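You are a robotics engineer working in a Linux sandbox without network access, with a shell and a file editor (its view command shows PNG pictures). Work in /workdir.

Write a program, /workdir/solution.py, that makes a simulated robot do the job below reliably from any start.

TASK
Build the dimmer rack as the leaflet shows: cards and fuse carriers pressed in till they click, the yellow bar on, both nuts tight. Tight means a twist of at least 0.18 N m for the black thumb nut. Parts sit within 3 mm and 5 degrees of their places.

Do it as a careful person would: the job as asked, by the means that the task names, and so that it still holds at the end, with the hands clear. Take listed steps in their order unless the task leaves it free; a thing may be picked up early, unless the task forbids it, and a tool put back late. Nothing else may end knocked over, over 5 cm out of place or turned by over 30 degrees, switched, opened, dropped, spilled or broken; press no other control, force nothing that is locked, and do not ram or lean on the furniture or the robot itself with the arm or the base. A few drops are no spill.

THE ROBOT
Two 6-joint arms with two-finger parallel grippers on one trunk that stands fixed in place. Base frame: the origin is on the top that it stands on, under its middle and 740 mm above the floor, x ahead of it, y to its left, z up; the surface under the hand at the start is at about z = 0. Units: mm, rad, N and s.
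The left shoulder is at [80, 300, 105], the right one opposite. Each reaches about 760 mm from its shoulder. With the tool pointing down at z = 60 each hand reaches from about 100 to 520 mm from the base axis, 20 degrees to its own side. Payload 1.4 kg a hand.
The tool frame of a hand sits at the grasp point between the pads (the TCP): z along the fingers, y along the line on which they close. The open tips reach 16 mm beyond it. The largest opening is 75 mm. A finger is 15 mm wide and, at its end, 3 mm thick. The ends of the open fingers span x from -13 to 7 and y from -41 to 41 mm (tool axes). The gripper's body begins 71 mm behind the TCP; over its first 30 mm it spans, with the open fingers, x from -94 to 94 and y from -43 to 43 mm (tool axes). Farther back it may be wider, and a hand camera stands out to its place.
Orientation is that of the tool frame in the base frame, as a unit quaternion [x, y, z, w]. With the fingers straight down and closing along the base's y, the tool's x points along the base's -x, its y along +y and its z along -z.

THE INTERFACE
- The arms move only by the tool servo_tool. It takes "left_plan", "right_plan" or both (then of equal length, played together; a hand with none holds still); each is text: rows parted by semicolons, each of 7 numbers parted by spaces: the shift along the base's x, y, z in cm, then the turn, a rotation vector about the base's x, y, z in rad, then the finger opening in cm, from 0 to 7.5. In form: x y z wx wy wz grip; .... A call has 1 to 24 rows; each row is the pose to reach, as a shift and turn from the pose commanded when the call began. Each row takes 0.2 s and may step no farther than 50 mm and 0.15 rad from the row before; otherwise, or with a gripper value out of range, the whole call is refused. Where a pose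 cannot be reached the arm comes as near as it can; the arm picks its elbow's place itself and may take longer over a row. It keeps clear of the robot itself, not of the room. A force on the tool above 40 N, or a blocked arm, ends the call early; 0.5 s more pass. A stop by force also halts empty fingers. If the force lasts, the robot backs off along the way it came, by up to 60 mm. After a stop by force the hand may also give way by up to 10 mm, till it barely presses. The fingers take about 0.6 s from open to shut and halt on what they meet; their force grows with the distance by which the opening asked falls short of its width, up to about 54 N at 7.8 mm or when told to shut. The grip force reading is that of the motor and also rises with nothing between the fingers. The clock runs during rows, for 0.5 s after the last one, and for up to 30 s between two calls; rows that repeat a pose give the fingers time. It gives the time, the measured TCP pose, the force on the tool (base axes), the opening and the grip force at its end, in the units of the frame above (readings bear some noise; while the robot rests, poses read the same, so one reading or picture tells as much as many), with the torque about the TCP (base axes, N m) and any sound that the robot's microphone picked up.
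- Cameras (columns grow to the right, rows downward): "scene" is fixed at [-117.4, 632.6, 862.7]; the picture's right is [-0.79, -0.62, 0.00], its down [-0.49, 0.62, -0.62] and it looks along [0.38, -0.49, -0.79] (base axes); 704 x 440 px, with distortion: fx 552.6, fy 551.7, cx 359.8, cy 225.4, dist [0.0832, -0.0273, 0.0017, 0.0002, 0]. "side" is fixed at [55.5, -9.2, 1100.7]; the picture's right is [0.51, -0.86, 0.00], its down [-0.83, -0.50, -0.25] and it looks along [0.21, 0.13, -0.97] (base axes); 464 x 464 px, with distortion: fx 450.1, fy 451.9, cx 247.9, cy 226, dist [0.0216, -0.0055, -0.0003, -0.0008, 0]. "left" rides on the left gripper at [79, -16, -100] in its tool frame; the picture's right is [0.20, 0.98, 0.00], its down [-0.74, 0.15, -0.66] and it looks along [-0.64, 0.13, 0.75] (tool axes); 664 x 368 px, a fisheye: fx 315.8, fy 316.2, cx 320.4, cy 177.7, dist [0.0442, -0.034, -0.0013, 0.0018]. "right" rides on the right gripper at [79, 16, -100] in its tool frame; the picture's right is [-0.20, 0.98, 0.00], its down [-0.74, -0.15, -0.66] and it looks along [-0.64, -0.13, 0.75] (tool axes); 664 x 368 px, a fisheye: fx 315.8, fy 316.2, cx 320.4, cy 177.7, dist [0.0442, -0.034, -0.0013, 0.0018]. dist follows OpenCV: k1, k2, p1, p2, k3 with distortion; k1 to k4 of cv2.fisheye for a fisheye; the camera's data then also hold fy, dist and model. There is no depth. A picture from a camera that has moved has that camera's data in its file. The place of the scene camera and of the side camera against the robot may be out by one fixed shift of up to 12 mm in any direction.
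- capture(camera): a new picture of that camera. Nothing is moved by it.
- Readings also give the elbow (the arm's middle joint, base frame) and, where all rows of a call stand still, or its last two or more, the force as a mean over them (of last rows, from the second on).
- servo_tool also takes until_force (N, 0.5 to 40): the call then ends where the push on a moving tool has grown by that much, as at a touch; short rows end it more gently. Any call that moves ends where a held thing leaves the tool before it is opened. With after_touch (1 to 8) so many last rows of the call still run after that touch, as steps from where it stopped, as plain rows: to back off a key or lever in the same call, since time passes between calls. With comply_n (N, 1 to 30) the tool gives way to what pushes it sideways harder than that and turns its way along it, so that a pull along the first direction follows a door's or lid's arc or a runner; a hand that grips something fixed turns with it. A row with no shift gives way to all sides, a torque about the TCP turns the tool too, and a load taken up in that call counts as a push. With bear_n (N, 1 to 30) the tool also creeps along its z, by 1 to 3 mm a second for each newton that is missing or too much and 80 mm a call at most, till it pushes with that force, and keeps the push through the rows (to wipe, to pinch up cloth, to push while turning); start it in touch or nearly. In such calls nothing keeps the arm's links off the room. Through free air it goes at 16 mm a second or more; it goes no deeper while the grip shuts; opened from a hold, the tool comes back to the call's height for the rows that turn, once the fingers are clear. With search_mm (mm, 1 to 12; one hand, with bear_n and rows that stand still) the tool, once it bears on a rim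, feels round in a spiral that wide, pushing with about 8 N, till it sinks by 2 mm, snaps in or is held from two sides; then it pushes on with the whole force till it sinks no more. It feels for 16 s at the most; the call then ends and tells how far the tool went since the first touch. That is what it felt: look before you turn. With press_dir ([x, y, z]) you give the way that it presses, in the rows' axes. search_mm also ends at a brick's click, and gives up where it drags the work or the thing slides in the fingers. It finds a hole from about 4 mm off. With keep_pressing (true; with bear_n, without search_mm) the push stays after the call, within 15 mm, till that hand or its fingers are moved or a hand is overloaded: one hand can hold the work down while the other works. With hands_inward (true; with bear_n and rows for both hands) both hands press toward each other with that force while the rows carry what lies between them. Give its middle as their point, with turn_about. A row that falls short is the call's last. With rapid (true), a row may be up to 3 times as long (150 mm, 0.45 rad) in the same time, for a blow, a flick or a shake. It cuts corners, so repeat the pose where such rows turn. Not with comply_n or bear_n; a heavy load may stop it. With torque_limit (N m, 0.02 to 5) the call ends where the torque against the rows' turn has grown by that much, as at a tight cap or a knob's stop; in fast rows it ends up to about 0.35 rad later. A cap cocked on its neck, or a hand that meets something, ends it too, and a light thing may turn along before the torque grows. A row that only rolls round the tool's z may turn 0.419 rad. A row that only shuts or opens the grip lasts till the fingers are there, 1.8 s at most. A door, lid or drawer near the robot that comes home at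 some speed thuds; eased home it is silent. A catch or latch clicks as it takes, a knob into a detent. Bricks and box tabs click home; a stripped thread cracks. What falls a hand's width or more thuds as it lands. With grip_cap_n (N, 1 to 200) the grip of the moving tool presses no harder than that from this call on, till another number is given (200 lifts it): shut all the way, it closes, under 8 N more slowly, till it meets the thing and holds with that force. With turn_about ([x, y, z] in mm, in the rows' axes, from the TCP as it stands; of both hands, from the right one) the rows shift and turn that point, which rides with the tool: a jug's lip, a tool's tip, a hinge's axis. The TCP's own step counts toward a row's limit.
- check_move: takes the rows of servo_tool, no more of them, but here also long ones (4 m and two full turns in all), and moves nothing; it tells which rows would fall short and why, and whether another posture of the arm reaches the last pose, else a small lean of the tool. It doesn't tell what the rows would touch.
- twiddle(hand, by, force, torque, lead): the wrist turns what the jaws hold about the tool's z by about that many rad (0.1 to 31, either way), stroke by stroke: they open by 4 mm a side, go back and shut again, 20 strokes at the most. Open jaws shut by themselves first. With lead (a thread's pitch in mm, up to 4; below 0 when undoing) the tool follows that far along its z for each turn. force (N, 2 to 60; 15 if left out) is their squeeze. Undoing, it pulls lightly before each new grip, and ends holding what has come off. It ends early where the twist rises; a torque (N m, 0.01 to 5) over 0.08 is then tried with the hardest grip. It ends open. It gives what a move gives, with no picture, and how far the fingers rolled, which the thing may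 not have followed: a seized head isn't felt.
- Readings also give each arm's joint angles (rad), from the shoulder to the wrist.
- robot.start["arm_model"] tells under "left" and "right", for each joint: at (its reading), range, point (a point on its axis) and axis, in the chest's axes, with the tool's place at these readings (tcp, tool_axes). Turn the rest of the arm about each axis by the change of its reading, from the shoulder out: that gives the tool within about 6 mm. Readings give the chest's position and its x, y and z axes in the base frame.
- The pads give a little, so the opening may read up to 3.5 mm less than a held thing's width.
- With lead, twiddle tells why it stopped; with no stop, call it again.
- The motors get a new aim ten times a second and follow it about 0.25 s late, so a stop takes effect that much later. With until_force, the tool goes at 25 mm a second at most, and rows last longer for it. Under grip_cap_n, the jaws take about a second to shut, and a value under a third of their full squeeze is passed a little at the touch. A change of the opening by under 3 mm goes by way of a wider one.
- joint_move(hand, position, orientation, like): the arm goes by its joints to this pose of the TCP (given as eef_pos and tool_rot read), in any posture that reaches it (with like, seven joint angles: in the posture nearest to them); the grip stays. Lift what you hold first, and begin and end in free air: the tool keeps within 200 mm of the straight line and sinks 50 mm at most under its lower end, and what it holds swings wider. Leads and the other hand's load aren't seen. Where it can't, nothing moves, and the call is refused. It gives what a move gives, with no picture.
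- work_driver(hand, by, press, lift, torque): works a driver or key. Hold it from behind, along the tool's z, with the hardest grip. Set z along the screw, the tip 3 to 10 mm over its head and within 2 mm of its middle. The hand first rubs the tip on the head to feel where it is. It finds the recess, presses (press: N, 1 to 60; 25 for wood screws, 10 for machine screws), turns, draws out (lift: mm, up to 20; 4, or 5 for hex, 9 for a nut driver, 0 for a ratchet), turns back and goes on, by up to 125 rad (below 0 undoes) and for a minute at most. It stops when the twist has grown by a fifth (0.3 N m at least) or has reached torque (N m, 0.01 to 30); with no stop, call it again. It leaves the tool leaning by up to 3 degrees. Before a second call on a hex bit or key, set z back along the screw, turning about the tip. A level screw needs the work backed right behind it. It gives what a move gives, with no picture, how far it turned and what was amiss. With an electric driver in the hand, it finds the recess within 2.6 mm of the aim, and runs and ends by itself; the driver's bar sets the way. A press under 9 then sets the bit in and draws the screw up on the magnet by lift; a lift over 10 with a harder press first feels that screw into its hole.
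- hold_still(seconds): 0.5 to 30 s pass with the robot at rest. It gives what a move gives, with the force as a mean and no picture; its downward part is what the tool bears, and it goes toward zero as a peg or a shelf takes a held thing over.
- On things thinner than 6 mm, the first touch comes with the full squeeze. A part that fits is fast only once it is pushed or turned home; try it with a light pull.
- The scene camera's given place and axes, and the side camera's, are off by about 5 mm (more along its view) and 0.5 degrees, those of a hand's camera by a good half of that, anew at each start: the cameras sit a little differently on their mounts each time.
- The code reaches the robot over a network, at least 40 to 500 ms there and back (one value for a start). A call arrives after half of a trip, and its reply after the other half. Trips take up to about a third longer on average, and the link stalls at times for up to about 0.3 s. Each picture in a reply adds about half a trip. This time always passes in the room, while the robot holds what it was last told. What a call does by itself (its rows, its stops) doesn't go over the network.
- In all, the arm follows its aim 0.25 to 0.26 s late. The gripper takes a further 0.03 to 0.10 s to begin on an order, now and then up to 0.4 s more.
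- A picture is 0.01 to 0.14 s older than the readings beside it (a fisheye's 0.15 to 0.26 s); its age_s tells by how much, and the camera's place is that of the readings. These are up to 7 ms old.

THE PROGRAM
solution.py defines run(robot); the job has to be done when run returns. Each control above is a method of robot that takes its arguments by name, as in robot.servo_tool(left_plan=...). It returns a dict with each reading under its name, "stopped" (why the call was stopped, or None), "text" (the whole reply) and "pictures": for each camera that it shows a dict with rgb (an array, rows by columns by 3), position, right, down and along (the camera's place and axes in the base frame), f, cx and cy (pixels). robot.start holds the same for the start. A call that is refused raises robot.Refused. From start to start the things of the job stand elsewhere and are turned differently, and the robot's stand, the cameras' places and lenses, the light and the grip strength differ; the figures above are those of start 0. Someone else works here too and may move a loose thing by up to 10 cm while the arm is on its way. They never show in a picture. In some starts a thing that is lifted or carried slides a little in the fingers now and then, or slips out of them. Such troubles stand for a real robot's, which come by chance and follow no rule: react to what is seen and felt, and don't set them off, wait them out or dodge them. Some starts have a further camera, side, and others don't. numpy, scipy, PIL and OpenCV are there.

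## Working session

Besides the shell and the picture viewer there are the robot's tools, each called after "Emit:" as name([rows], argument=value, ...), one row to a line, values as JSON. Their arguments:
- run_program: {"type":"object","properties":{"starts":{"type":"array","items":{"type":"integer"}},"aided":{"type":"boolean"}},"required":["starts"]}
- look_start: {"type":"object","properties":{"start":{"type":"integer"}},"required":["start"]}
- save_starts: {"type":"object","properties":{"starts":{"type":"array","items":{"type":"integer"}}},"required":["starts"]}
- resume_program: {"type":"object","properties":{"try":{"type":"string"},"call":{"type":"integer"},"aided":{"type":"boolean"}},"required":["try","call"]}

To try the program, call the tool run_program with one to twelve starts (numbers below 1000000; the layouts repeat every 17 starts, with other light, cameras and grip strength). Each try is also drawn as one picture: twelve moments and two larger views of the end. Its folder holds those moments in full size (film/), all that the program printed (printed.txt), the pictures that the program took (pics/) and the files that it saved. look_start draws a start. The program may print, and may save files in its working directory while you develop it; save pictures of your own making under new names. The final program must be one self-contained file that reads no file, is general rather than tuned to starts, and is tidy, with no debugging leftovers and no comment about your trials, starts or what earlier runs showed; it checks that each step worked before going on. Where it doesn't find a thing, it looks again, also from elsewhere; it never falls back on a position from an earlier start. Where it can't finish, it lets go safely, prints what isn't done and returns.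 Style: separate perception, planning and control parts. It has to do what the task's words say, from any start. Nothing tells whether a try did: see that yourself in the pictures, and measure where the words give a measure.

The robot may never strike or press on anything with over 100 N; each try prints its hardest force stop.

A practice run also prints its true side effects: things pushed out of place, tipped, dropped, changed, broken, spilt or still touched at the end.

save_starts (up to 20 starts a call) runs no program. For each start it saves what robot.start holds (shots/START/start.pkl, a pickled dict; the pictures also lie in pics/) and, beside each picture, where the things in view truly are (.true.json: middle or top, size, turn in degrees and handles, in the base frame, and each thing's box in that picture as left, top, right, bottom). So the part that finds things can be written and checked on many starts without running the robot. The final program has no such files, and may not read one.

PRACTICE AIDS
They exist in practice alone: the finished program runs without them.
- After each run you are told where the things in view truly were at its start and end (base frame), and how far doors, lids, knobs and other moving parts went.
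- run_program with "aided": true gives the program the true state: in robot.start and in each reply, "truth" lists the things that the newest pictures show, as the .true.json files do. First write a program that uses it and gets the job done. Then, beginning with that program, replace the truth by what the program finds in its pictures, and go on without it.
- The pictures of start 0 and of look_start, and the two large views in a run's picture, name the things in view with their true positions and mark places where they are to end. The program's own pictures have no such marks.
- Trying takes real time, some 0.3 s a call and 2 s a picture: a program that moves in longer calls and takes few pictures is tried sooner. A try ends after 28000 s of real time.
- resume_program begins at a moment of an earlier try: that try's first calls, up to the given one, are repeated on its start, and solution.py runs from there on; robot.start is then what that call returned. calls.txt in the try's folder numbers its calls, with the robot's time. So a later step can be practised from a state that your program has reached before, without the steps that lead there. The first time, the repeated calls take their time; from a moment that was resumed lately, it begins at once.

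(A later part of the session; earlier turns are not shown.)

```bash
cd /workdir; ls; wc -l src/*.py; ls runs | tail -20
```

```text
dev
pics
runs
shots
solution.py
src
start0
tmp
   172 src/a_base.py
   248 src/b_shapes.py
   265 src/c_view.py
   162 src/d_calib.py
   174 src/d_find.py
   165 src/e_scene.py
   135 src/f_plan.py
   274 src/f_plan2.py
   148 src/g_control.py
   161 src/h_job.py
   134 src/i_handle.py
   172 src/j_fit.py
   100 src/k_job.py
  2310 total
007_start9
008_start12
008_start2
008_start7
009_start12
009_start2
010_start2
011_start12
011_start2
012_start2
013_start2
014_start12
014_start2
015_start2
016_start2
017_start12
017_start19
017_start2
017_start7
017_start9
```

```bash
cd /workdir; cat src/a_base.py src/b_shapes.py
```

```text
import functools
import math

import cv2
import numpy as np
from scipy import ndimage
from scipy.sparse.csgraph import dijkstra
from scipy.spatial import ConvexHull
from scipy.spatial.transform import Rotation

# =====================================================================================
# Geometry helpers (mm, rad; poses are 4 x 4 matrices)
# =====================================================================================

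EX, EY, EZ = np.eye(3)
ORIGIN = np.eye(4)
HANDS = ("left", "right")


def other_hand(hand):
    return "right" if hand == "left" else "left"


def unit(v):
    v = np.asarray(v, float)
    return v / np.maximum(np.linalg.norm(v, axis=-1, keepdims=True), 1e-12)


def rot(vector):
    return Rotation.from_rotvec(np.asarray(vector, float)).as_matrix()


def rotvec(matrix):
    return Rotation.from_matrix(matrix).as_rotvec()


def pose(R=np.eye(3), p=(0.0, 0.0, 0.0)):
    R, p = np.asarray(R, float), np.asarray(p, float)
    T = np.zeros(np.broadcast_shapes(R.shape[:-2], p.shape[:-1]) + (4, 4))
    T[..., :3, :3], T[..., :3, 3], T[..., 3, 3] = R, p, 1.0
    return T


def shift(x=0.0, y=0.0, z=0.0):
    return pose(p=(x, y, z))


def spin(axis, angle):
    return pose(rot(np.multiply.outer(angle, axis)))


def inv(T):
    R = np.swapaxes(T[..., :3, :3], -1, -2)
    return pose(R, -(R @ T[..., :3, 3:])[..., 0])


def apply(T, points):
    """Points (n x 3) moved by a pose, or by each of a stack of poses."""
    points = np.asarray(points, float)
    if points.ndim == 1:
        return T[..., :3, :3] @ points + T[..., :3, 3]
    return points @ np.swapaxes(T[..., :3, :3], -1, -2) + T[..., None, :3, 3]


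def moved(T, by):
    """The pose shifted along the axes that it is given in."""
    return pose(T[..., :3, :3], T[..., :3, 3] + by)


def small(step):
    """The pose for a shift and a rotation vector, given as six numbers."""
    step = np.asarray(step, float)
    return pose(rot(step[..., 3:].reshape(-1, 3)).reshape(step.shape[:-1] + (3, 3)), step[..., :3])


def six(T):
    return np.concatenate([T[..., :3, 3], rotvec(T[..., :3, :3].reshape(-1, 3, 3)).reshape(T.shape[:-2] + (3,))], -1)


def frame(z, y_hint):
    """Axes with the given z and a y as near to the hint as can be."""
    z = unit(z)
    x = unit(np.cross(y_hint, z))
    return np.stack([x, np.cross(z, x), np.broadcast_to(z, x.shape)], axis=-1)


def gap_between(A, B):
    """Distance and angle between two poses."""
    cosine = ((A[..., :3, :3] * B[..., :3, :3]).sum(axis=(-1, -2)) - 1) / 2
    return np.linalg.norm(A[..., :3, 3] - B[..., :3, 3], axis=-1), np.arccos(np.clip(cosine, -1, 1))


def blend(A, B, share):
    turn = rotvec(B[:3, :3] @ A[:3, :3].T)
    share = np.asarray(share, float)
    return pose(rot(np.multiply.outer(share, turn)) @ A[:3, :3],
                A[:3, 3] + np.multiply.outer(share, B[:3, 3] - A[:3, 3]))


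# =====================================================================================
# Arm kinematics. Both arms use one convention: yaw, three pitches, wrist yaw, roll.
# =====================================================================================

ARM_BASE = {"left": np.array([60.0, 300.0, 105.0]), "right": np.array([60.0, -300.0, 105.0])}
SHOULDER_OUT, UPPER_ARM, FOREARM, WRIST_LINK = 20.0, 264.0, (245.0, 60.0), 74.0
WRIST_TO_TCP = np.array([44.0, 0.0, 166.3])
TOOL_AT_ZERO = np.array([[0.0, 0.0, 1.0], [0.0, 1.0, 0.0], [-1.0, 0.0, 0.0]])
JOINT_LOW = np.array([-2.5, -1.5359, -1.5359, -1.5359, -1.5359, -2.0595])
JOINT_HIGH = np.array([2.5, 2.0595, 1.4835, 1.5359, 1.5359, 2.0595])


def axis_turn(axis, angle):
    c, s = np.cos(angle), np.sin(angle)
    i, j = (axis + 1) % 3, (axis + 2) % 3
    R = np.zeros(np.shape(angle) + (3, 3))
    R[..., axis, axis], R[..., i, i], R[..., j, j], R[..., i, j], R[..., j, i] = 1.0, c, c, -s, s
    return R


def arm_chain(hand, q):
    """Shoulder, elbow, forearm end and wrist points, the joint axes and the tool's pose."""
    q = np.asarray(q, float)
    R1 = axis_turn(2, q[..., 0])
    R2 = R1 @ axis_turn(1, q[..., 1])
    R3 = R2 @ axis_turn(1, q[..., 2])
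    R4 = R3 @ axis_turn(1, q[..., 3])
    R5 = R4 @ axis_turn(2, q[..., 4])
    tool = R5 @ axis_turn(0, q[..., 5]) @ TOOL_AT_ZERO
    shoulder = ARM_BASE[hand] + SHOULDER_OUT * R1[..., 0]
    elbow = shoulder + UPPER_ARM * R2[..., 2]
    fore = elbow + FOREARM[0] * R3[..., 0] + FOREARM[1] * R3[..., 2]
    wrist = fore + WRIST_LINK * R4[..., 0]
    points = np.stack([shoulder, elbow, fore, wrist], axis=-2)
    axes = np.stack([R1[..., 2], R1[..., 1], R1[..., 1], R1[..., 1], R4[..., 2], R5[..., 0]], axis=-2)
    return points, axes, pose(tool, wrist + tool @ WRIST_TO_TCP)


def forward(hand, q):
    return arm_chain(hand, q)[2]


def inverse(hand, T):
    """Joint angles for tool poses, and their least distance from a joint's end (below 0: out of reach)."""
    R = T[..., :3, :3]
    wrist = T[..., :3, 3] - R @ WRIST_TO_TCP - ARM_BASE[hand]
    yaw = np.arctan2(wrist[..., 1], wrist[..., 0])
    M = axis_turn(2, -yaw) @ R @ TOOL_AT_ZERO.T
    wrist_yaw = np.arcsin(np.clip(M[..., 1, 0], -1, 1))
    pitch = np.arctan2(-M[..., 2, 0], M[..., 0, 0])
    pitch = np.where(pitch < -2.0, pitch + 2 * math.pi, pitch)
    roll = np.arctan2(-M[..., 1, 2], M[..., 1, 1])
    out = np.hypot(wrist[..., 0], wrist[..., 1]) - SHOULDER_OUT - WRIST_LINK * np.cos(pitch)
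    up = wrist[..., 2] + WRIST_LINK * np.sin(pitch)
    span, fore = np.hypot(out, up), math.hypot(*FOREARM)
    cosine = (span ** 2 - UPPER_ARM ** 2 - fore ** 2) / (2 * UPPER_ARM * fore)
    bend = np.arccos(np.clip(cosine, -1, 1))
    shoulder = np.arctan2(out, up) - np.arctan2(fore * np.sin(bend), UPPER_ARM + fore * np.cos(bend))
    elbow = bend - math.atan2(FOREARM[0], FOREARM[1])
    q = np.stack([yaw, shoulder, elbow, pitch - shoulder - elbow, wrist_yaw, roll], axis=-1)
    margin = np.minimum(q - JOINT_LOW, JOINT_HIGH - q).min(axis=-1)
    return q, np.minimum(margin, np.where(cosine > 0.9, 3.0 * (0.96 - cosine), 1.0))


def gravity_torques(hand, q):
    """The torques (N m) with which the arm's own weight loads its joints."""
    points, axes, tool = arm_chain(hand, q)
    shoulder, elbow, fore, wrist = np.moveaxis(points, -2, 0)
    weights = [(11.8, (shoulder + elbow) / 2), (9.8, (elbow + fore) / 2), (3.9, fore), (3.9, wrist),
               (7.8, apply(tool, (30.0, 0.0, -100.0)))]
    levers = [sum(weight * (at - pivot) for weight, at in weights[first:]) for pivot, first in
              zip((shoulder, shoulder, elbow, fore, wrist, wrist), (0, 0, 1, 3, 4, 4))]
    return (np.cross(np.stack(levers, axis=-2), -EZ) * axes).sum(axis=-1) / 1000


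# =====================================================================================
# Shapes of the kit, the bench and the robot, as unions of convex solids.
# The world frame lies on the bench under the middle of the kitting board, x ahead, z up.
# =====================================================================================

BOARD, MAT, GREY, BLACK, BLUE, RED, GREEN, PCB, YELLOW, GOLD, ORANGE, PINK, METAL, HOLE, ANY = range(15)


class Solid:
    """A convex solid. Its corners give its faces and edges; the top face may have a colour of its own."""

    def __init__(self, corners, colour, top=None, round_=False, traced=True):
        self.corners, self.traced = np.asarray(corners, float), traced
        planes = ConvexHull(self.corners).equations
        self.planes = planes[np.sort(np.unique(planes.round(4) + 0.0, axis=0, return_index=True)[1])]
        self.on_face = np.abs(self.corners @ self.planes[:, :3].T + self.planes[:, 3]).T < 1e-3
        self.colours = np.where(self.planes[:, 2] > 0.99, colour if top is None else top, colour)
        self.edges = []
        for i, j in zip(*np.where(np.triu(self.on_face.astype(int) @ self.on_face.T, 1) == 2)):
            a, b = self.corners[self.on_face[i] & self.on_face[j]]
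            smooth = round_ and self.planes[i, :3] @ self.planes[j, :3] > 0.8
            self.edges.append((a, b, self.planes[i, :3], self.planes[j, :3], smooth))

    def surface(self, step, rng):
        """Points spread over the faces: place, normal, colour and the area that each stands for."""
        rows = []
        for plane, on, colour in zip(self.planes, self.on_face, self.colours):
            corners = self.corners[on]
            along = max((corners[k] - corners[k - 1] for k in range(len(corners))), key=np.linalg.norm)
            along = min((b - a for a, b, n1, n2, _ in self.edges if max(n1 @ plane[:3], n2 @ plane[:3]) > 0.999),
                        key=lambda edge: -abs(unit(edge) @ along))
            axes = frame(plane[:3], along)
            flat = corners @ axes
            low, size = flat.min(axis=0), np.ptp(flat, axis=0)
            counts = np.maximum(np.round(size[:2] / step), 1).astype(int)
            grid = (np.stack(np.meshgrid(*map(np.arange, counts)), -1).reshape(-1, 2)
                    + rng.uniform(0.15, 0.85, (counts.prod(), 2)))
            points = (low + np.c_[grid * size[:2] / counts, np.zeros(len(grid))]) @ axes.T
            inside = (points @ self.planes[:, :3].T + self.planes[:, 3]).max(axis=1) < 1e-2
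            rows += [(*p, *plane[:3], colour, size[0] * size[1] / len(grid)) for p in points[inside]]
        return rows


def box(x, y, z, colour, **more):
    return Solid([(a, b, c) for a in x for b in y for c in z], colour, **more)


def cylinder(x, y, radius, z, colour, sides=16, **more):
    angles = np.arange(sides) * 2 * math.pi / sides
    radius *= 2 / (1 + math.cos(math.pi / sides))
    return Solid([(x + radius * math.cos(a), y + radius * math.sin(a), c) for a in angles for c in z],
                 colour, round_=True, **more)


class Body:
    """A rigid thing: its solids, points along its edges, and rays and distances against it."""

    def __init__(self, solids, edge_step=4.0):
        self.solids = solids
        self.planes = np.concatenate([s.planes for s in solids]).astype(np.float32)
        self.colours = np.concatenate([s.colours for s in solids])
        self.first = np.cumsum([0] + [len(s.planes) for s in solids])
        self.low = np.array([s.corners.min(axis=0) for s in solids])
        self.high = np.array([s.corners.max(axis=0) for s in solids])
        self.corners = np.concatenate([s.corners for s in solids])
        self.middle = (self.low.min(axis=0) + self.high.max(axis=0)) / 2
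        self.radius = np.linalg.norm(self.corners - self.middle, axis=1).max()
        rows = np.zeros((0, 13))
        for a, b, n1, n2, smooth in (edge for s in solids if s.traced for edge in s.edges):
            count = max(int(round(np.linalg.norm(b - a) / edge_step)), 1)
            points = a + np.outer((np.arange(count) + 0.5) / count, b - a)
            rows = np.r_[rows, np.c_[points, np.tile(np.r_[unit(b - a), n1, n2, smooth], (count, 1))]]
        rows = rows[self.distance(rows[:, :3] + 0.2 * (rows[:, 6:9] + rows[:, 9:12]), 2.0) > 0]
        self.edge, self.tangent, self.smooth = rows[:, :3], rows[:, 3:6], rows[:, 12] > 0
        self.sides = rows[:, 6:12].reshape(-1, 2, 3)

    def distance(self, points, within=60.0):
        """Signed distance of points from the body (never too large), at most the given bound."""
        flat = np.asarray(points, np.float32).reshape(-1, 3)
        best = np.full(len(flat), within, np.float32)
        if len(flat):
            x, y, z = np.ascontiguousarray(flat.T)
            low, high = self.low - within, self.high + within
            for k in np.where(((low < flat.max(axis=0)) & (high > flat.min(axis=0))).all(axis=1))[0]:
                near = np.flatnonzero((z < high[k, 2]) & (y > low[k, 1]) & (y < high[k, 1])
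                                      & (x > low[k, 0]) & (x < high[k, 0]) & (z > low[k, 2]))
                planes = self.planes[self.first[k]:self.first[k + 1]]
                outside = planes[:, :3] @ flat[near].T + planes[:, 3:]
                if len(planes) == 6:
                    depth = np.linalg.norm(np.maximum(outside, 0), axis=0) + np.minimum(outside.max(axis=0), 0)
                else:
                    depth = outside.max(axis=0)
                best[near] = np.minimum(best[near], depth)
        return best.reshape(np.shape(points)[:-1])

    def cast(self, origin, rays):
        """How far unit rays from one point go till they meet the body, and which face they meet."""
        depth, face = np.full(len(rays), np.inf), np.zeros(len(rays), int)
        rays = np.asarray(rays, np.float32)
        to_solid = (self.low + self.high) / 2 - origin
        spare = (to_solid ** 2).sum(axis=1) - ((self.high - self.low) ** 2).sum(axis=1) / 4
        aimed = to_solid.astype(np.float32) @ rays.T > np.where(spare > 0, np.sqrt(abs(spare)), -np.inf)[:, None]
        for k in np.where(aimed.any(axis=1))[0]:
            near = np.flatnonzero(aimed[k])
            planes = self.planes[self.first[k]:self.first[k + 1]]
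            slope = planes[:, :3] @ rays[near].T + 1e-12
            reach = -(planes[:, :3] @ origin + planes[:, 3])[:, None] / slope
            entry = np.where(slope < 0, reach, -np.inf)
            enters = entry.max(axis=0)
            hit = (enters > 0) & (enters < np.where(slope > 0, reach, np.inf).min(axis=0)) & (enters < depth[near])
            depth[near[hit]], face[near[hit]] = enters[hit], self.first[k] + entry[:, hit].argmax(axis=0)
        return depth, face


class Skin:
    """Points on the outside of a body, and the area that each shows when seen from each of many sides."""

    def __init__(self, body, step, keep=None):
        rng = np.random.default_rng(0)
        rows = np.array([row for solid in body.solids for row in solid.surface(step, rng)])
        rows = rows[body.distance(rows[:, :3] + 0.3 * rows[:, 3:6], 2.0) > 0]
        rows = np.float32(rows if keep is None else rows[keep(rows[:, :3], rows[:, 3:6], rows[:, 7])])
        self.points, self.normals, self.colours = rows[:, :3], rows[:, 3:6], rows[:, 6].astype(np.int32)
        height, around = np.linspace(-0.995, 0.995, 200), np.arange(200) * 2.39996
        self.sides = np.c_[np.sqrt(1 - height ** 2)[:, None] * np.c_[np.cos(around), np.sin(around)], height]
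        eyes = body.middle + 2000 * self.sides
        self.middle, self.areas = body.middle, rows[:, 7] * np.array(
            [body.cast(eye, unit(self.points + 0.3 * self.normals - eye))[0]
             > np.linalg.norm(self.points - eye, axis=1) - 2 for eye in eyes])


SLOT_X, SLOT_Y, SEAT_Z = -24.0, (60.0, 30.0, 0.0, -30.0, -60.0), 22.0
RACK_TOP, GUIDE_TOP = 102.5, 100.0
STUDS, STUD_TOP = ((-68.0, 104.5), (-68.0, -104.5)), 123.0
SOCKETS, SOCKET_TOP = ((-112.0, 50.0), (-112.0, 0.0), (-112.0, -50.0)), 52.0
BOARD_TOP = 8.0
HANDLE, HANDLE_HALF = np.array([10.0, 0.0, 90.0]), np.array([21.7, 5.6, 10.0])


def fixture_solids():
    """The kitting board with its holders, and the rack's case on it."""
    solids = [box((-150, 150), (-380, 380), (0, BOARD_TOP), BLACK, top=BOARD),
              box((-132, 32), (-120, 120), (BOARD_TOP, 19), GREY),
              box((-130, -80), (-100, 100), (18, 28), GREY),
              box((-80, -76), (-80, 80), (18, GUIDE_TOP), GREY, top=METAL),
              box((28, 32), (-80, 80), (18, GUIDE_TOP), GREY, top=METAL),
              box((-76, 28), (-80, 80), (18, 20), PCB, traced=False)]
    for side in (1, -1):
        solids.append(box((-80, 32), (79.5 * side, 120 * side), (18, RACK_TOP), GREY))
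        for x in ((-139, -112), (13, 39)):
            solids.append(box(x, (101 * side, 127 * side), (BOARD_TOP, 14), GREY, traced=False))
    solids += [cylinder(x, y, 2.8, (RACK_TOP, STUD_TOP), METAL, sides=12) for x, y in STUDS]
    solids += [cylinder(x, y, 10.2, (28, SOCKET_TOP), BLACK) for x, y in SOCKETS]
    solids += [box(x, (y + side * 4, y + side * 8), (20, GUIDE_TOP), METAL)
               for y in SLOT_Y for side in (1, -1) for x in ((-76, -70.5), (22.5, 28))]
    solids += [box((x - 6, x + 6), (y - 6.6, y + 6.6), (BOARD_TOP, 44), GREY)
               for y in (310, 250, 190, -190, -250) for x in (45, -55)]
    solids += [box((-134, -106), (y - 4, y + 4), (BOARD_TOP, 22), GREY, traced=False) for y in (182, 322)]
    solids += [cylinder(-115, y, 11, (BOARD_TOP, 32), PINK) for y in (-265, -305, -345)]
    solids += [cylinder(-115, y, 2.5, (BOARD_TOP, 20), GREY, sides=8, traced=False) for y in (-165, -220)]
    return solids


def card_solids(colour, *components):
    """A card upright: x along its plate, y out of its solder side, z up from the end of its connector."""
    return [box((-50, 50), (-0.9, 0.9), (8, 78), PCB),
            box((-36, 12), (-1.2, 1.2), (0, 8), GOLD),
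            box((-56, 56), (-13, 13), (78, 80), colour),
            box(*zip(HANDLE - HANDLE_HALF, HANDLE + HANDLE_HALF), colour),
            *(box(x, (-height, -0.9), z, tint, traced=False) for x, z, height, tint in components)]


FIXTURE = Body(fixture_solids(), edge_step=6.0)
ROOM = Body([box((-425, 425), (-600, 600), (-200, 0), MAT, traced=False),
             box((425, 900), (-1200, 1200), (-200, 1500), ANY, traced=False),
             box((-1200, 900), (-1200, -600), (-200, 1500), ANY, traced=False),
             box((-425, 425), (610, 1400), (-200, 120), ANY, traced=False),
             box((130, 425), (610, 1400), (0, 280), ANY, traced=False)])
LEAFLET = Body([Solid([(x, y, z) for y in (-210, 210) for x, z in ((-96, 0), (96, 0), (96, 265))],
                      ANY, traced=False)])
SHAPES = {
    "power card": Body(card_solids(RED, ((-34, -2), (30, 58), 12.5, BLUE), ((6, 32), (38, 50), 12, BLACK))),
    "control card": Body(card_solids(GREEN, ((-36, 36), (22, 62), 4, ANY))),
    "triac card": Body(card_solids(BLUE, ((-31, -9), (39, 61), 11, ORANGE), ((-30, -10), (22, 30), 9, YELLOW),
                                   ((7, 33), (35, 60), 11, BLACK))),
    "fuse carrier": Body([cylinder(0, 0, 7.8, (22, 39.9), BLACK), cylinder(0, 0, 6.4, (39.9, 40), ORANGE),
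                          cylinder(0, 0, 3.15, (5.5, 22), METAL, sides=12),
                          cylinder(0, 0, 3.15, (0, 5.5), ANY, sides=12, traced=False)], edge_step=2.5),
    "nut": Body([cylinder(0, 0, 12.8, (5, 14.95), BLACK, sides=20), cylinder(0, 0, 7, (0.05, 5), BLACK, sides=12),
                 cylinder(0, 0, 3.3, (0, 15), HOLE, sides=12)], edge_step=2.5),
    "bar": Body([box((-7, 7), (-118, 118), (0, 10), YELLOW)]
                + [cylinder(0, y, 3.5, (-0.05, 10.05), HOLE, sides=12) for _, y in STUDS]),
}
CARDS, ROUND = ("power card", "control card", "triac card"), ("fuse carrier", "nut")
KIT = {"control card": 1, "power card": 1, "triac card": 3, "bar": 1, "fuse carrier": 3, "nut": 2}

# The gripper in the tool's axes. A finger by levels: z, back, front and thickness.
FULL_OPENING, TIP, REACH, PAD_Z = 75.0, 13.0, 14.0, 9.0
FINGER_LEVELS = np.array([(TIP, -6.5, 6.5, 2.0), (-15, -28.5, 7.8, 6.3), (-44, -54, 9.5, 18), (-66, -92, 13, 30)])
LEFT_MOUNT = pose(frame((-0.643, 0.133, 0.7541), (-0.7385, 0.153, -0.6567)), (79.0, -16.3, -100.4))
MOUNT = {"left": LEFT_MOUNT, "right": np.diag([1, -1, 1, 1.0]) @ LEFT_MOUNT @ np.diag([-1, 1, 1, 1.0])}


def finger_solids(side, out=0.0, grow=0.0, colour=ANY):
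    return [Solid([(x, (y + out) * side, z + grow * (z == TIP)) for z, back, front, thick in FINGER_LEVELS[k:k + 2]
                   for x in (back - grow, front + grow) for y in (-grow, thick + grow)], colour, traced=k == 0)
            for k in range(3)]


@functools.cache
def gripper_balls(hand, opening):
    """Balls (x, y, z, radius) that fill the gripper of a hand, or of either one."""
    balls, z = [], REACH - 1.5
    while z > -62:
        back, front, thick = (np.interp(-z, -FINGER_LEVELS[:, 0], FINGER_LEVELS[:, k]) for k in (1, 2, 3))
        radius = max(thick / 2 + 0.3, 1.5)
        count = int(math.ceil((front - back - 2 * radius) / (1.3 * radius + 3))) + 1
        balls += [(x, side * (opening / 2 + radius), z, radius)
                  for x in np.linspace(back + radius, front - radius, count) for side in (1, -1)]
        z -= 0.8 * radius + 3
    y = MOUNT[hand][1, 3] if hand else 0.0
    balls += [(x, b, -76, 17) for x in (-78, -56, -33, -10) for b in (-33, -11, 11, 33)]
    balls += [(-44, 0, c, 34) for c in (-108, -138, -168)] + [(x, y / 2, -112, 13) for x in (0, 20, 40, 60)]
    return np.array(balls + [(82, y + b, -110, 20) for b in (-7, 7)])


FINGERS = {side: Body(finger_solids(side, grow=0.7)) for side in (1, -1)}
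OPEN_FINGERS = Body([s for side in (1, -1) for s in finger_solids(side, FULL_OPENING / 2, colour=BLACK)], 1.5)
PALM = Body([box((-92, 14), (-47, 47), (-90, -58), ANY), box((-78, -10), (-34, 34), (-200, -90), ANY)])
CAMERA_ARM = Body([box((-10, 66), (-20, 20), (-122, -102), ANY), box((62, 100), (-40, 40), (-128, -92), ANY)])
LINKS = [Body([box((-45, 45), (-42, 42), (-42, length + 42), ANY)])
         for length in (UPPER_ARM, math.hypot(*FOREARM), WRIST_LINK, 45.0)]
STAND = Body([cylinder(0, 0, 48, (0, 80), ANY, sides=10), box((-160, 32), (-32, 32), (80, 900), ANY)]
             + [solid for x, y, _ in ARM_BASE.values() for solid in (
                 box((x - 38, x + 38), (y - 102, y + 102), (0, 6), ANY), cylinder(x, y, 42, (0, 135), ANY, sides=10))])


def gripper_things(tool, gap):
    return [(PALM, tool)] + [(FINGERS[side], tool @ shift(y=side * gap / 2)) for side in (1, -1)]


def link_ends(hand, q):
    """Both ends of each link of the arm, the pitch axis, and the tool's pose."""
    points, axes, tool = arm_chain(hand, q)
    motor = points[..., 3:, :] + 45.0 * axes[..., 4:5, :]
    return points, np.concatenate([points[..., 1:, :], motor], axis=-2), axes[..., 1, :], tool
```

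Emit:
run_program(starts=[2,7,12,0], aided=true)

```text
start 2: the program ran to its end; ended at 3762 s after 1073 calls; force stops 0; side effects: none; picture: runs/018_start2/film.png
truly, at the start (base frame, mm): locking bar middle [255.0, 267.0, 23.0], turned -90.0 degrees; power card middle [216.0, 77.0, 31.0], turned -22.0 degrees; triac card middle [407.0, 346.0, 37.0], turned -85.0 degrees; control card middle [207.0, -129.0, 18.0], turned 16.0 degrees; triac card middle [472.0, -183.0, 20.0], turned -164.0 degrees; triac card middle [516.0, 230.0, 19.0], turned 129.0 degrees; fuse carrier middle [285.0, -377.0, 20.0], turned 73.0 degrees; fuse carrier middle [290.0, -426.0, 20.0], turned 15.0 degrees; fuse carrier middle [341.0, -385.0, 20.0], turned -118.0 degrees; black thumb nut middle [454.0, 105.0, 16.0], turned -25.0 degrees; black thumb nut middle [287.0, -139.0, 16.0], turned 27.0 degrees; dimmer rack case middle [325.0, 15.0, 66.0], turned -90.0 degrees; rack kitting board middle [375.0, 15.0, 22.0], turned -90.0 degrees; leaflet middle [668.0, 88.0, 133.0], turned -86.0 degrees; scrap tray middle [245.0, 695.0, 13.0], turned -92.0 degrees
truly, at the end (base frame, mm): locking bar middle [307.0, 16.0, 108.0], turned -91.0 degrees; power card middle [197.0, 83.0, 18.0], turned -5.0 degrees; triac card middle [408.0, 354.0, 34.0], turned -75.0 degrees; control card middle [207.0, -133.0, 18.0], turned 14.0 degrees; triac card middle [475.0, -181.0, 20.0], turned -165.0 degrees; triac card middle [517.0, 228.0, 19.0], turned 146.0 degrees; fuse carrier middle [285.0, -377.0, 20.0], turned 73.0 degrees; fuse carrier middle [290.0, -426.0, 20.0], turned 15.0 degrees; fuse carrier middle [341.0, -385.0, 20.0], turned -118.0 degrees;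 black thumb nut middle [308.0, 121.0, 121.0], turned 180.0 degrees; black thumb nut middle [287.0, -138.0, 16.0], turned 27.0 degrees
Not done: the control card in slot 3, the power card in slot 1, the triac card in slot 2, the triac card in slot 4, the triac card in slot 5, fuse carrier 1, fuse carrier 2, fuse carrier 3, nut 1, nut 2
calls 1073 views 84 cpu 50 real 5528

start 7: the program ran to its end; ended at 128 s after 49 calls; force stops 0; side effects: none; picture: runs/018_start7/film.png
truly, at the start (base frame, mm): locking bar middle [255.0, 367.0, 23.0], turned -89.0 degrees; power card middle [224.0, 210.0, 25.0], turned -5.0 degrees; triac card middle [370.0, 424.0, 60.0], turned -90.0 degrees; control card middle [441.0, -203.0, 16.0], turned -93.0 degrees; triac card middle [173.0, -58.0, 15.0], turned -21.0 degrees; triac card middle [498.0, 114.0, 19.0], turned 91.0 degrees; fuse carrier middle [320.0, -171.0, 28.0], turned 17.0 degrees; fuse carrier middle [461.0, -75.0, 28.0], turned -77.0 degrees; fuse carrier middle [375.0, -250.0, 28.0], turned -112.0 degrees; black thumb nut middle [320.0, -229.0, 16.0], turned -55.0 degrees; black thumb nut middle [314.0, -47.0, 16.0], turned 68.0 degrees; dimmer rack case middle [325.0, 115.0, 66.0], turned -90.0 degrees; rack kitting board middle [375.0, 115.0, 22.0], turned -90.0 degrees; leaflet middle [641.0, 69.0, 133.0], turned -90.0 degrees
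truly, at the end (base frame, mm): locking bar middle [255.0, 367.0, 23.0], turned -89.0 degrees; power card middle [224.0, 210.0, 25.0], turned -5.0 degrees; triac card middle [370.0, 424.0, 60.0], turned -90.0 degrees; control card middle [441.0, -203.0, 16.0], turned -93.0 degrees; triac card middle [173.0, -58.0, 15.0], turned -21.0 degrees; triac card middle [498.0, 114.0, 19.0], turned 91.0 degrees; fuse carrier middle [320.0, -171.0, 28.0], turned 17.0 degrees; fuse carrier middle [461.0, -75.0, 28.0], turned -77.0 degrees; fuse carrier middle [375.0, -250.0, 28.0], turned -112.0 degrees; black thumb nut middle [320.0, -229.0, 16.0], turned -55.0 degrees; black thumb nut middle [314.0, -47.0, 16.0], turned 68.0 degrees; dimmer rack case middle [325.0, 115.0, 66.0], turned -90.0 degrees
ue in clues[:5]], FLOOR + others, reaches, spring, rest)
        ^^^^^^^^^^^^^^^^^^^^^^^^^^^^^^^^^^^^^^^^^^^^^^^^^^^^^^^^^^^^^^^^^^^^^^^^^^^^^^^^^^^^^^^
  File "solution.py", line 613, in fit_pose
    quality = np.concatenate([f[2] for f in found])
ValueError: need at least one array to concatenate

calls 49 views 18 cpu 24 real 162

start 12: the program ran to its end; ended at 3875 s after 1124 calls; force stops 0; side effects: none; picture: runs/018_start12/film.png
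truly, at the start (base frame, mm): locking bar middle [255.0, 267.0, 23.0], turned -90.0 degrees; power card middle [370.0, 264.0, 60.0], turned -90.0 degrees; triac card middle [478.0, 283.0, 20.0], turned 116.0 degrees; control card middle [472.0, -180.0, 16.0], turned -160.0 degrees; triac card middle [125.0, -65.0, 12.0], turned -179.0 degrees; triac card middle [333.0, 410.0, 17.0], turned -76.0 degrees; fuse carrier middle [248.0, -413.0, 20.0], turned 162.0 degrees; fuse carrier middle [330.0, -216.0, 28.0], turned -139.0 degrees; fuse carrier middle [365.0, -133.0, 28.0], turned 110.0 degrees; black thumb nut middle [159.0, -250.0, 8.0], turned -143.0 degrees; black thumb nut middle [401.0, -342.0, 16.0], turned 81.0 degrees; dimmer rack case middle [325.0, 15.0, 66.0], turned -90.0 degrees; rack kitting board middle [375.0, 15.0, 22.0], turned -90.0 degrees; leaflet middle [667.0, 21.0, 133.0], turned -88.0 degrees; scrap tray middle [245.0, 695.0, 13.0], turned -92.0 degrees
truly, at the end (base frame, mm): locking bar middle [307.0, 17.0, 108.0], turned -90.0 degrees; power card middle [370.0, 265.0, 60.0], turned -90.0 degrees; triac card middle [479.0, 281.0, 20.0], turned 115.0 degrees; control card middle [471.0, -179.0, 16.0], turned -160.0 degrees; triac card middle [125.0, -65.0, 12.0], turned -179.0 degrees; triac card middle [331.0, 417.0, 16.0], turned -70.0 degrees; fuse carrier middle [263.0, 67.0, 50.0], turned -89.0 degrees; fuse carrier middle [263.0, 17.0, 50.0], turned -134.0 degrees; fuse carrier middle [262.0, -33.0, 50.0], turned -4.0 degrees; black thumb nut middle [159.0, -250.0, 8.0], turned -143.0 degrees; black thumb nut middle [307.0, 120.0, 121.0], turned 148.0 degrees
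Not done: the control card in slot 3, the power card in slot 1, the triac card in slot 2, the triac card in slot 4, the triac card in slot 5, nut 1, nut 2
calls 1124 views 130 cpu 85 real 5902

start 0: the program ran to its end; ended at 346 s after 152 calls; force stops 0; side effects: none; picture: runs/018_start0/film.png
truly, at the start (base frame, mm): locking bar middle [255.0, 367.0, 23.0], turned -90.0 degrees; power card middle [370.0, 364.0, 60.0], turned -90.0 degrees; triac card middle [365.0, 481.0, 20.0], turned 151.0 degrees; control card middle [348.0, -69.0, 36.0], turned -154.0 degrees; triac card middle [231.0, -231.0, 28.0], turned 7.0 degrees; triac card middle [414.0, 314.0, 43.0], turned 90.0 degrees; fuse carrier middle [179.0, 76.0, 20.0], turned 116.0 degrees; fuse carrier middle [158.0, -37.0, 20.0], turned 29.0 degrees; fuse carrier middle [232.0, -84.0, 16.0], turned 90.0 degrees; black thumb nut middle [252.0, -341.0, 8.0], turned -17.0 degrees; black thumb nut middle [470.0, 109.0, 16.0], turned 91.0 degrees; dimmer rack case middle [325.0, 115.0, 66.0], turned -90.0 degrees; rack kitting board middle [375.0, 115.0, 22.0], turned -90.0 degrees; leaflet middle [660.0, 159.0, 133.0], turned -96.0 degrees
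truly, at the end (base frame, mm): locking bar middle [255.0, 367.0, 23.0], turned -90.0 degrees; power card middle [351.0, 175.0, 72.0], turned -90.0 degrees; triac card middle [365.0, 480.0, 20.0], turned 151.0 degrees; control card middle [351.0, 115.0, 73.0], turned -90.0 degrees; triac card middle [231.0, -231.0, 28.0], turned 7.0 degrees; triac card middle [414.0, 315.0, 43.0], turned 90.0 degrees; fuse carrier middle [179.0, 76.0, 20.0], turned 116.0 degrees; fuse carrier middle [158.0, -37.0, 20.0], turned 29.0 degrees; fuse carrier middle [232.0, -84.0, 16.0], turned 90.0 degrees; black thumb nut middle [252.0, -341.0, 8.0], turned -17.0 degrees; black thumb nut middle [470.0, 109.0, 16.0], turned 91.0 degrees; dimmer rack case middle [325.0, 115.0, 66.0], turned -90.0 degrees
Not done: the triac card in slot 2, the triac card in slot 4, the triac card in slot 5, fuse carrier 1, fuse carrier 2, fuse carrier 3, the bar, nut 1, nut 2
calls 152 views 51 cpu 39 real 446
```

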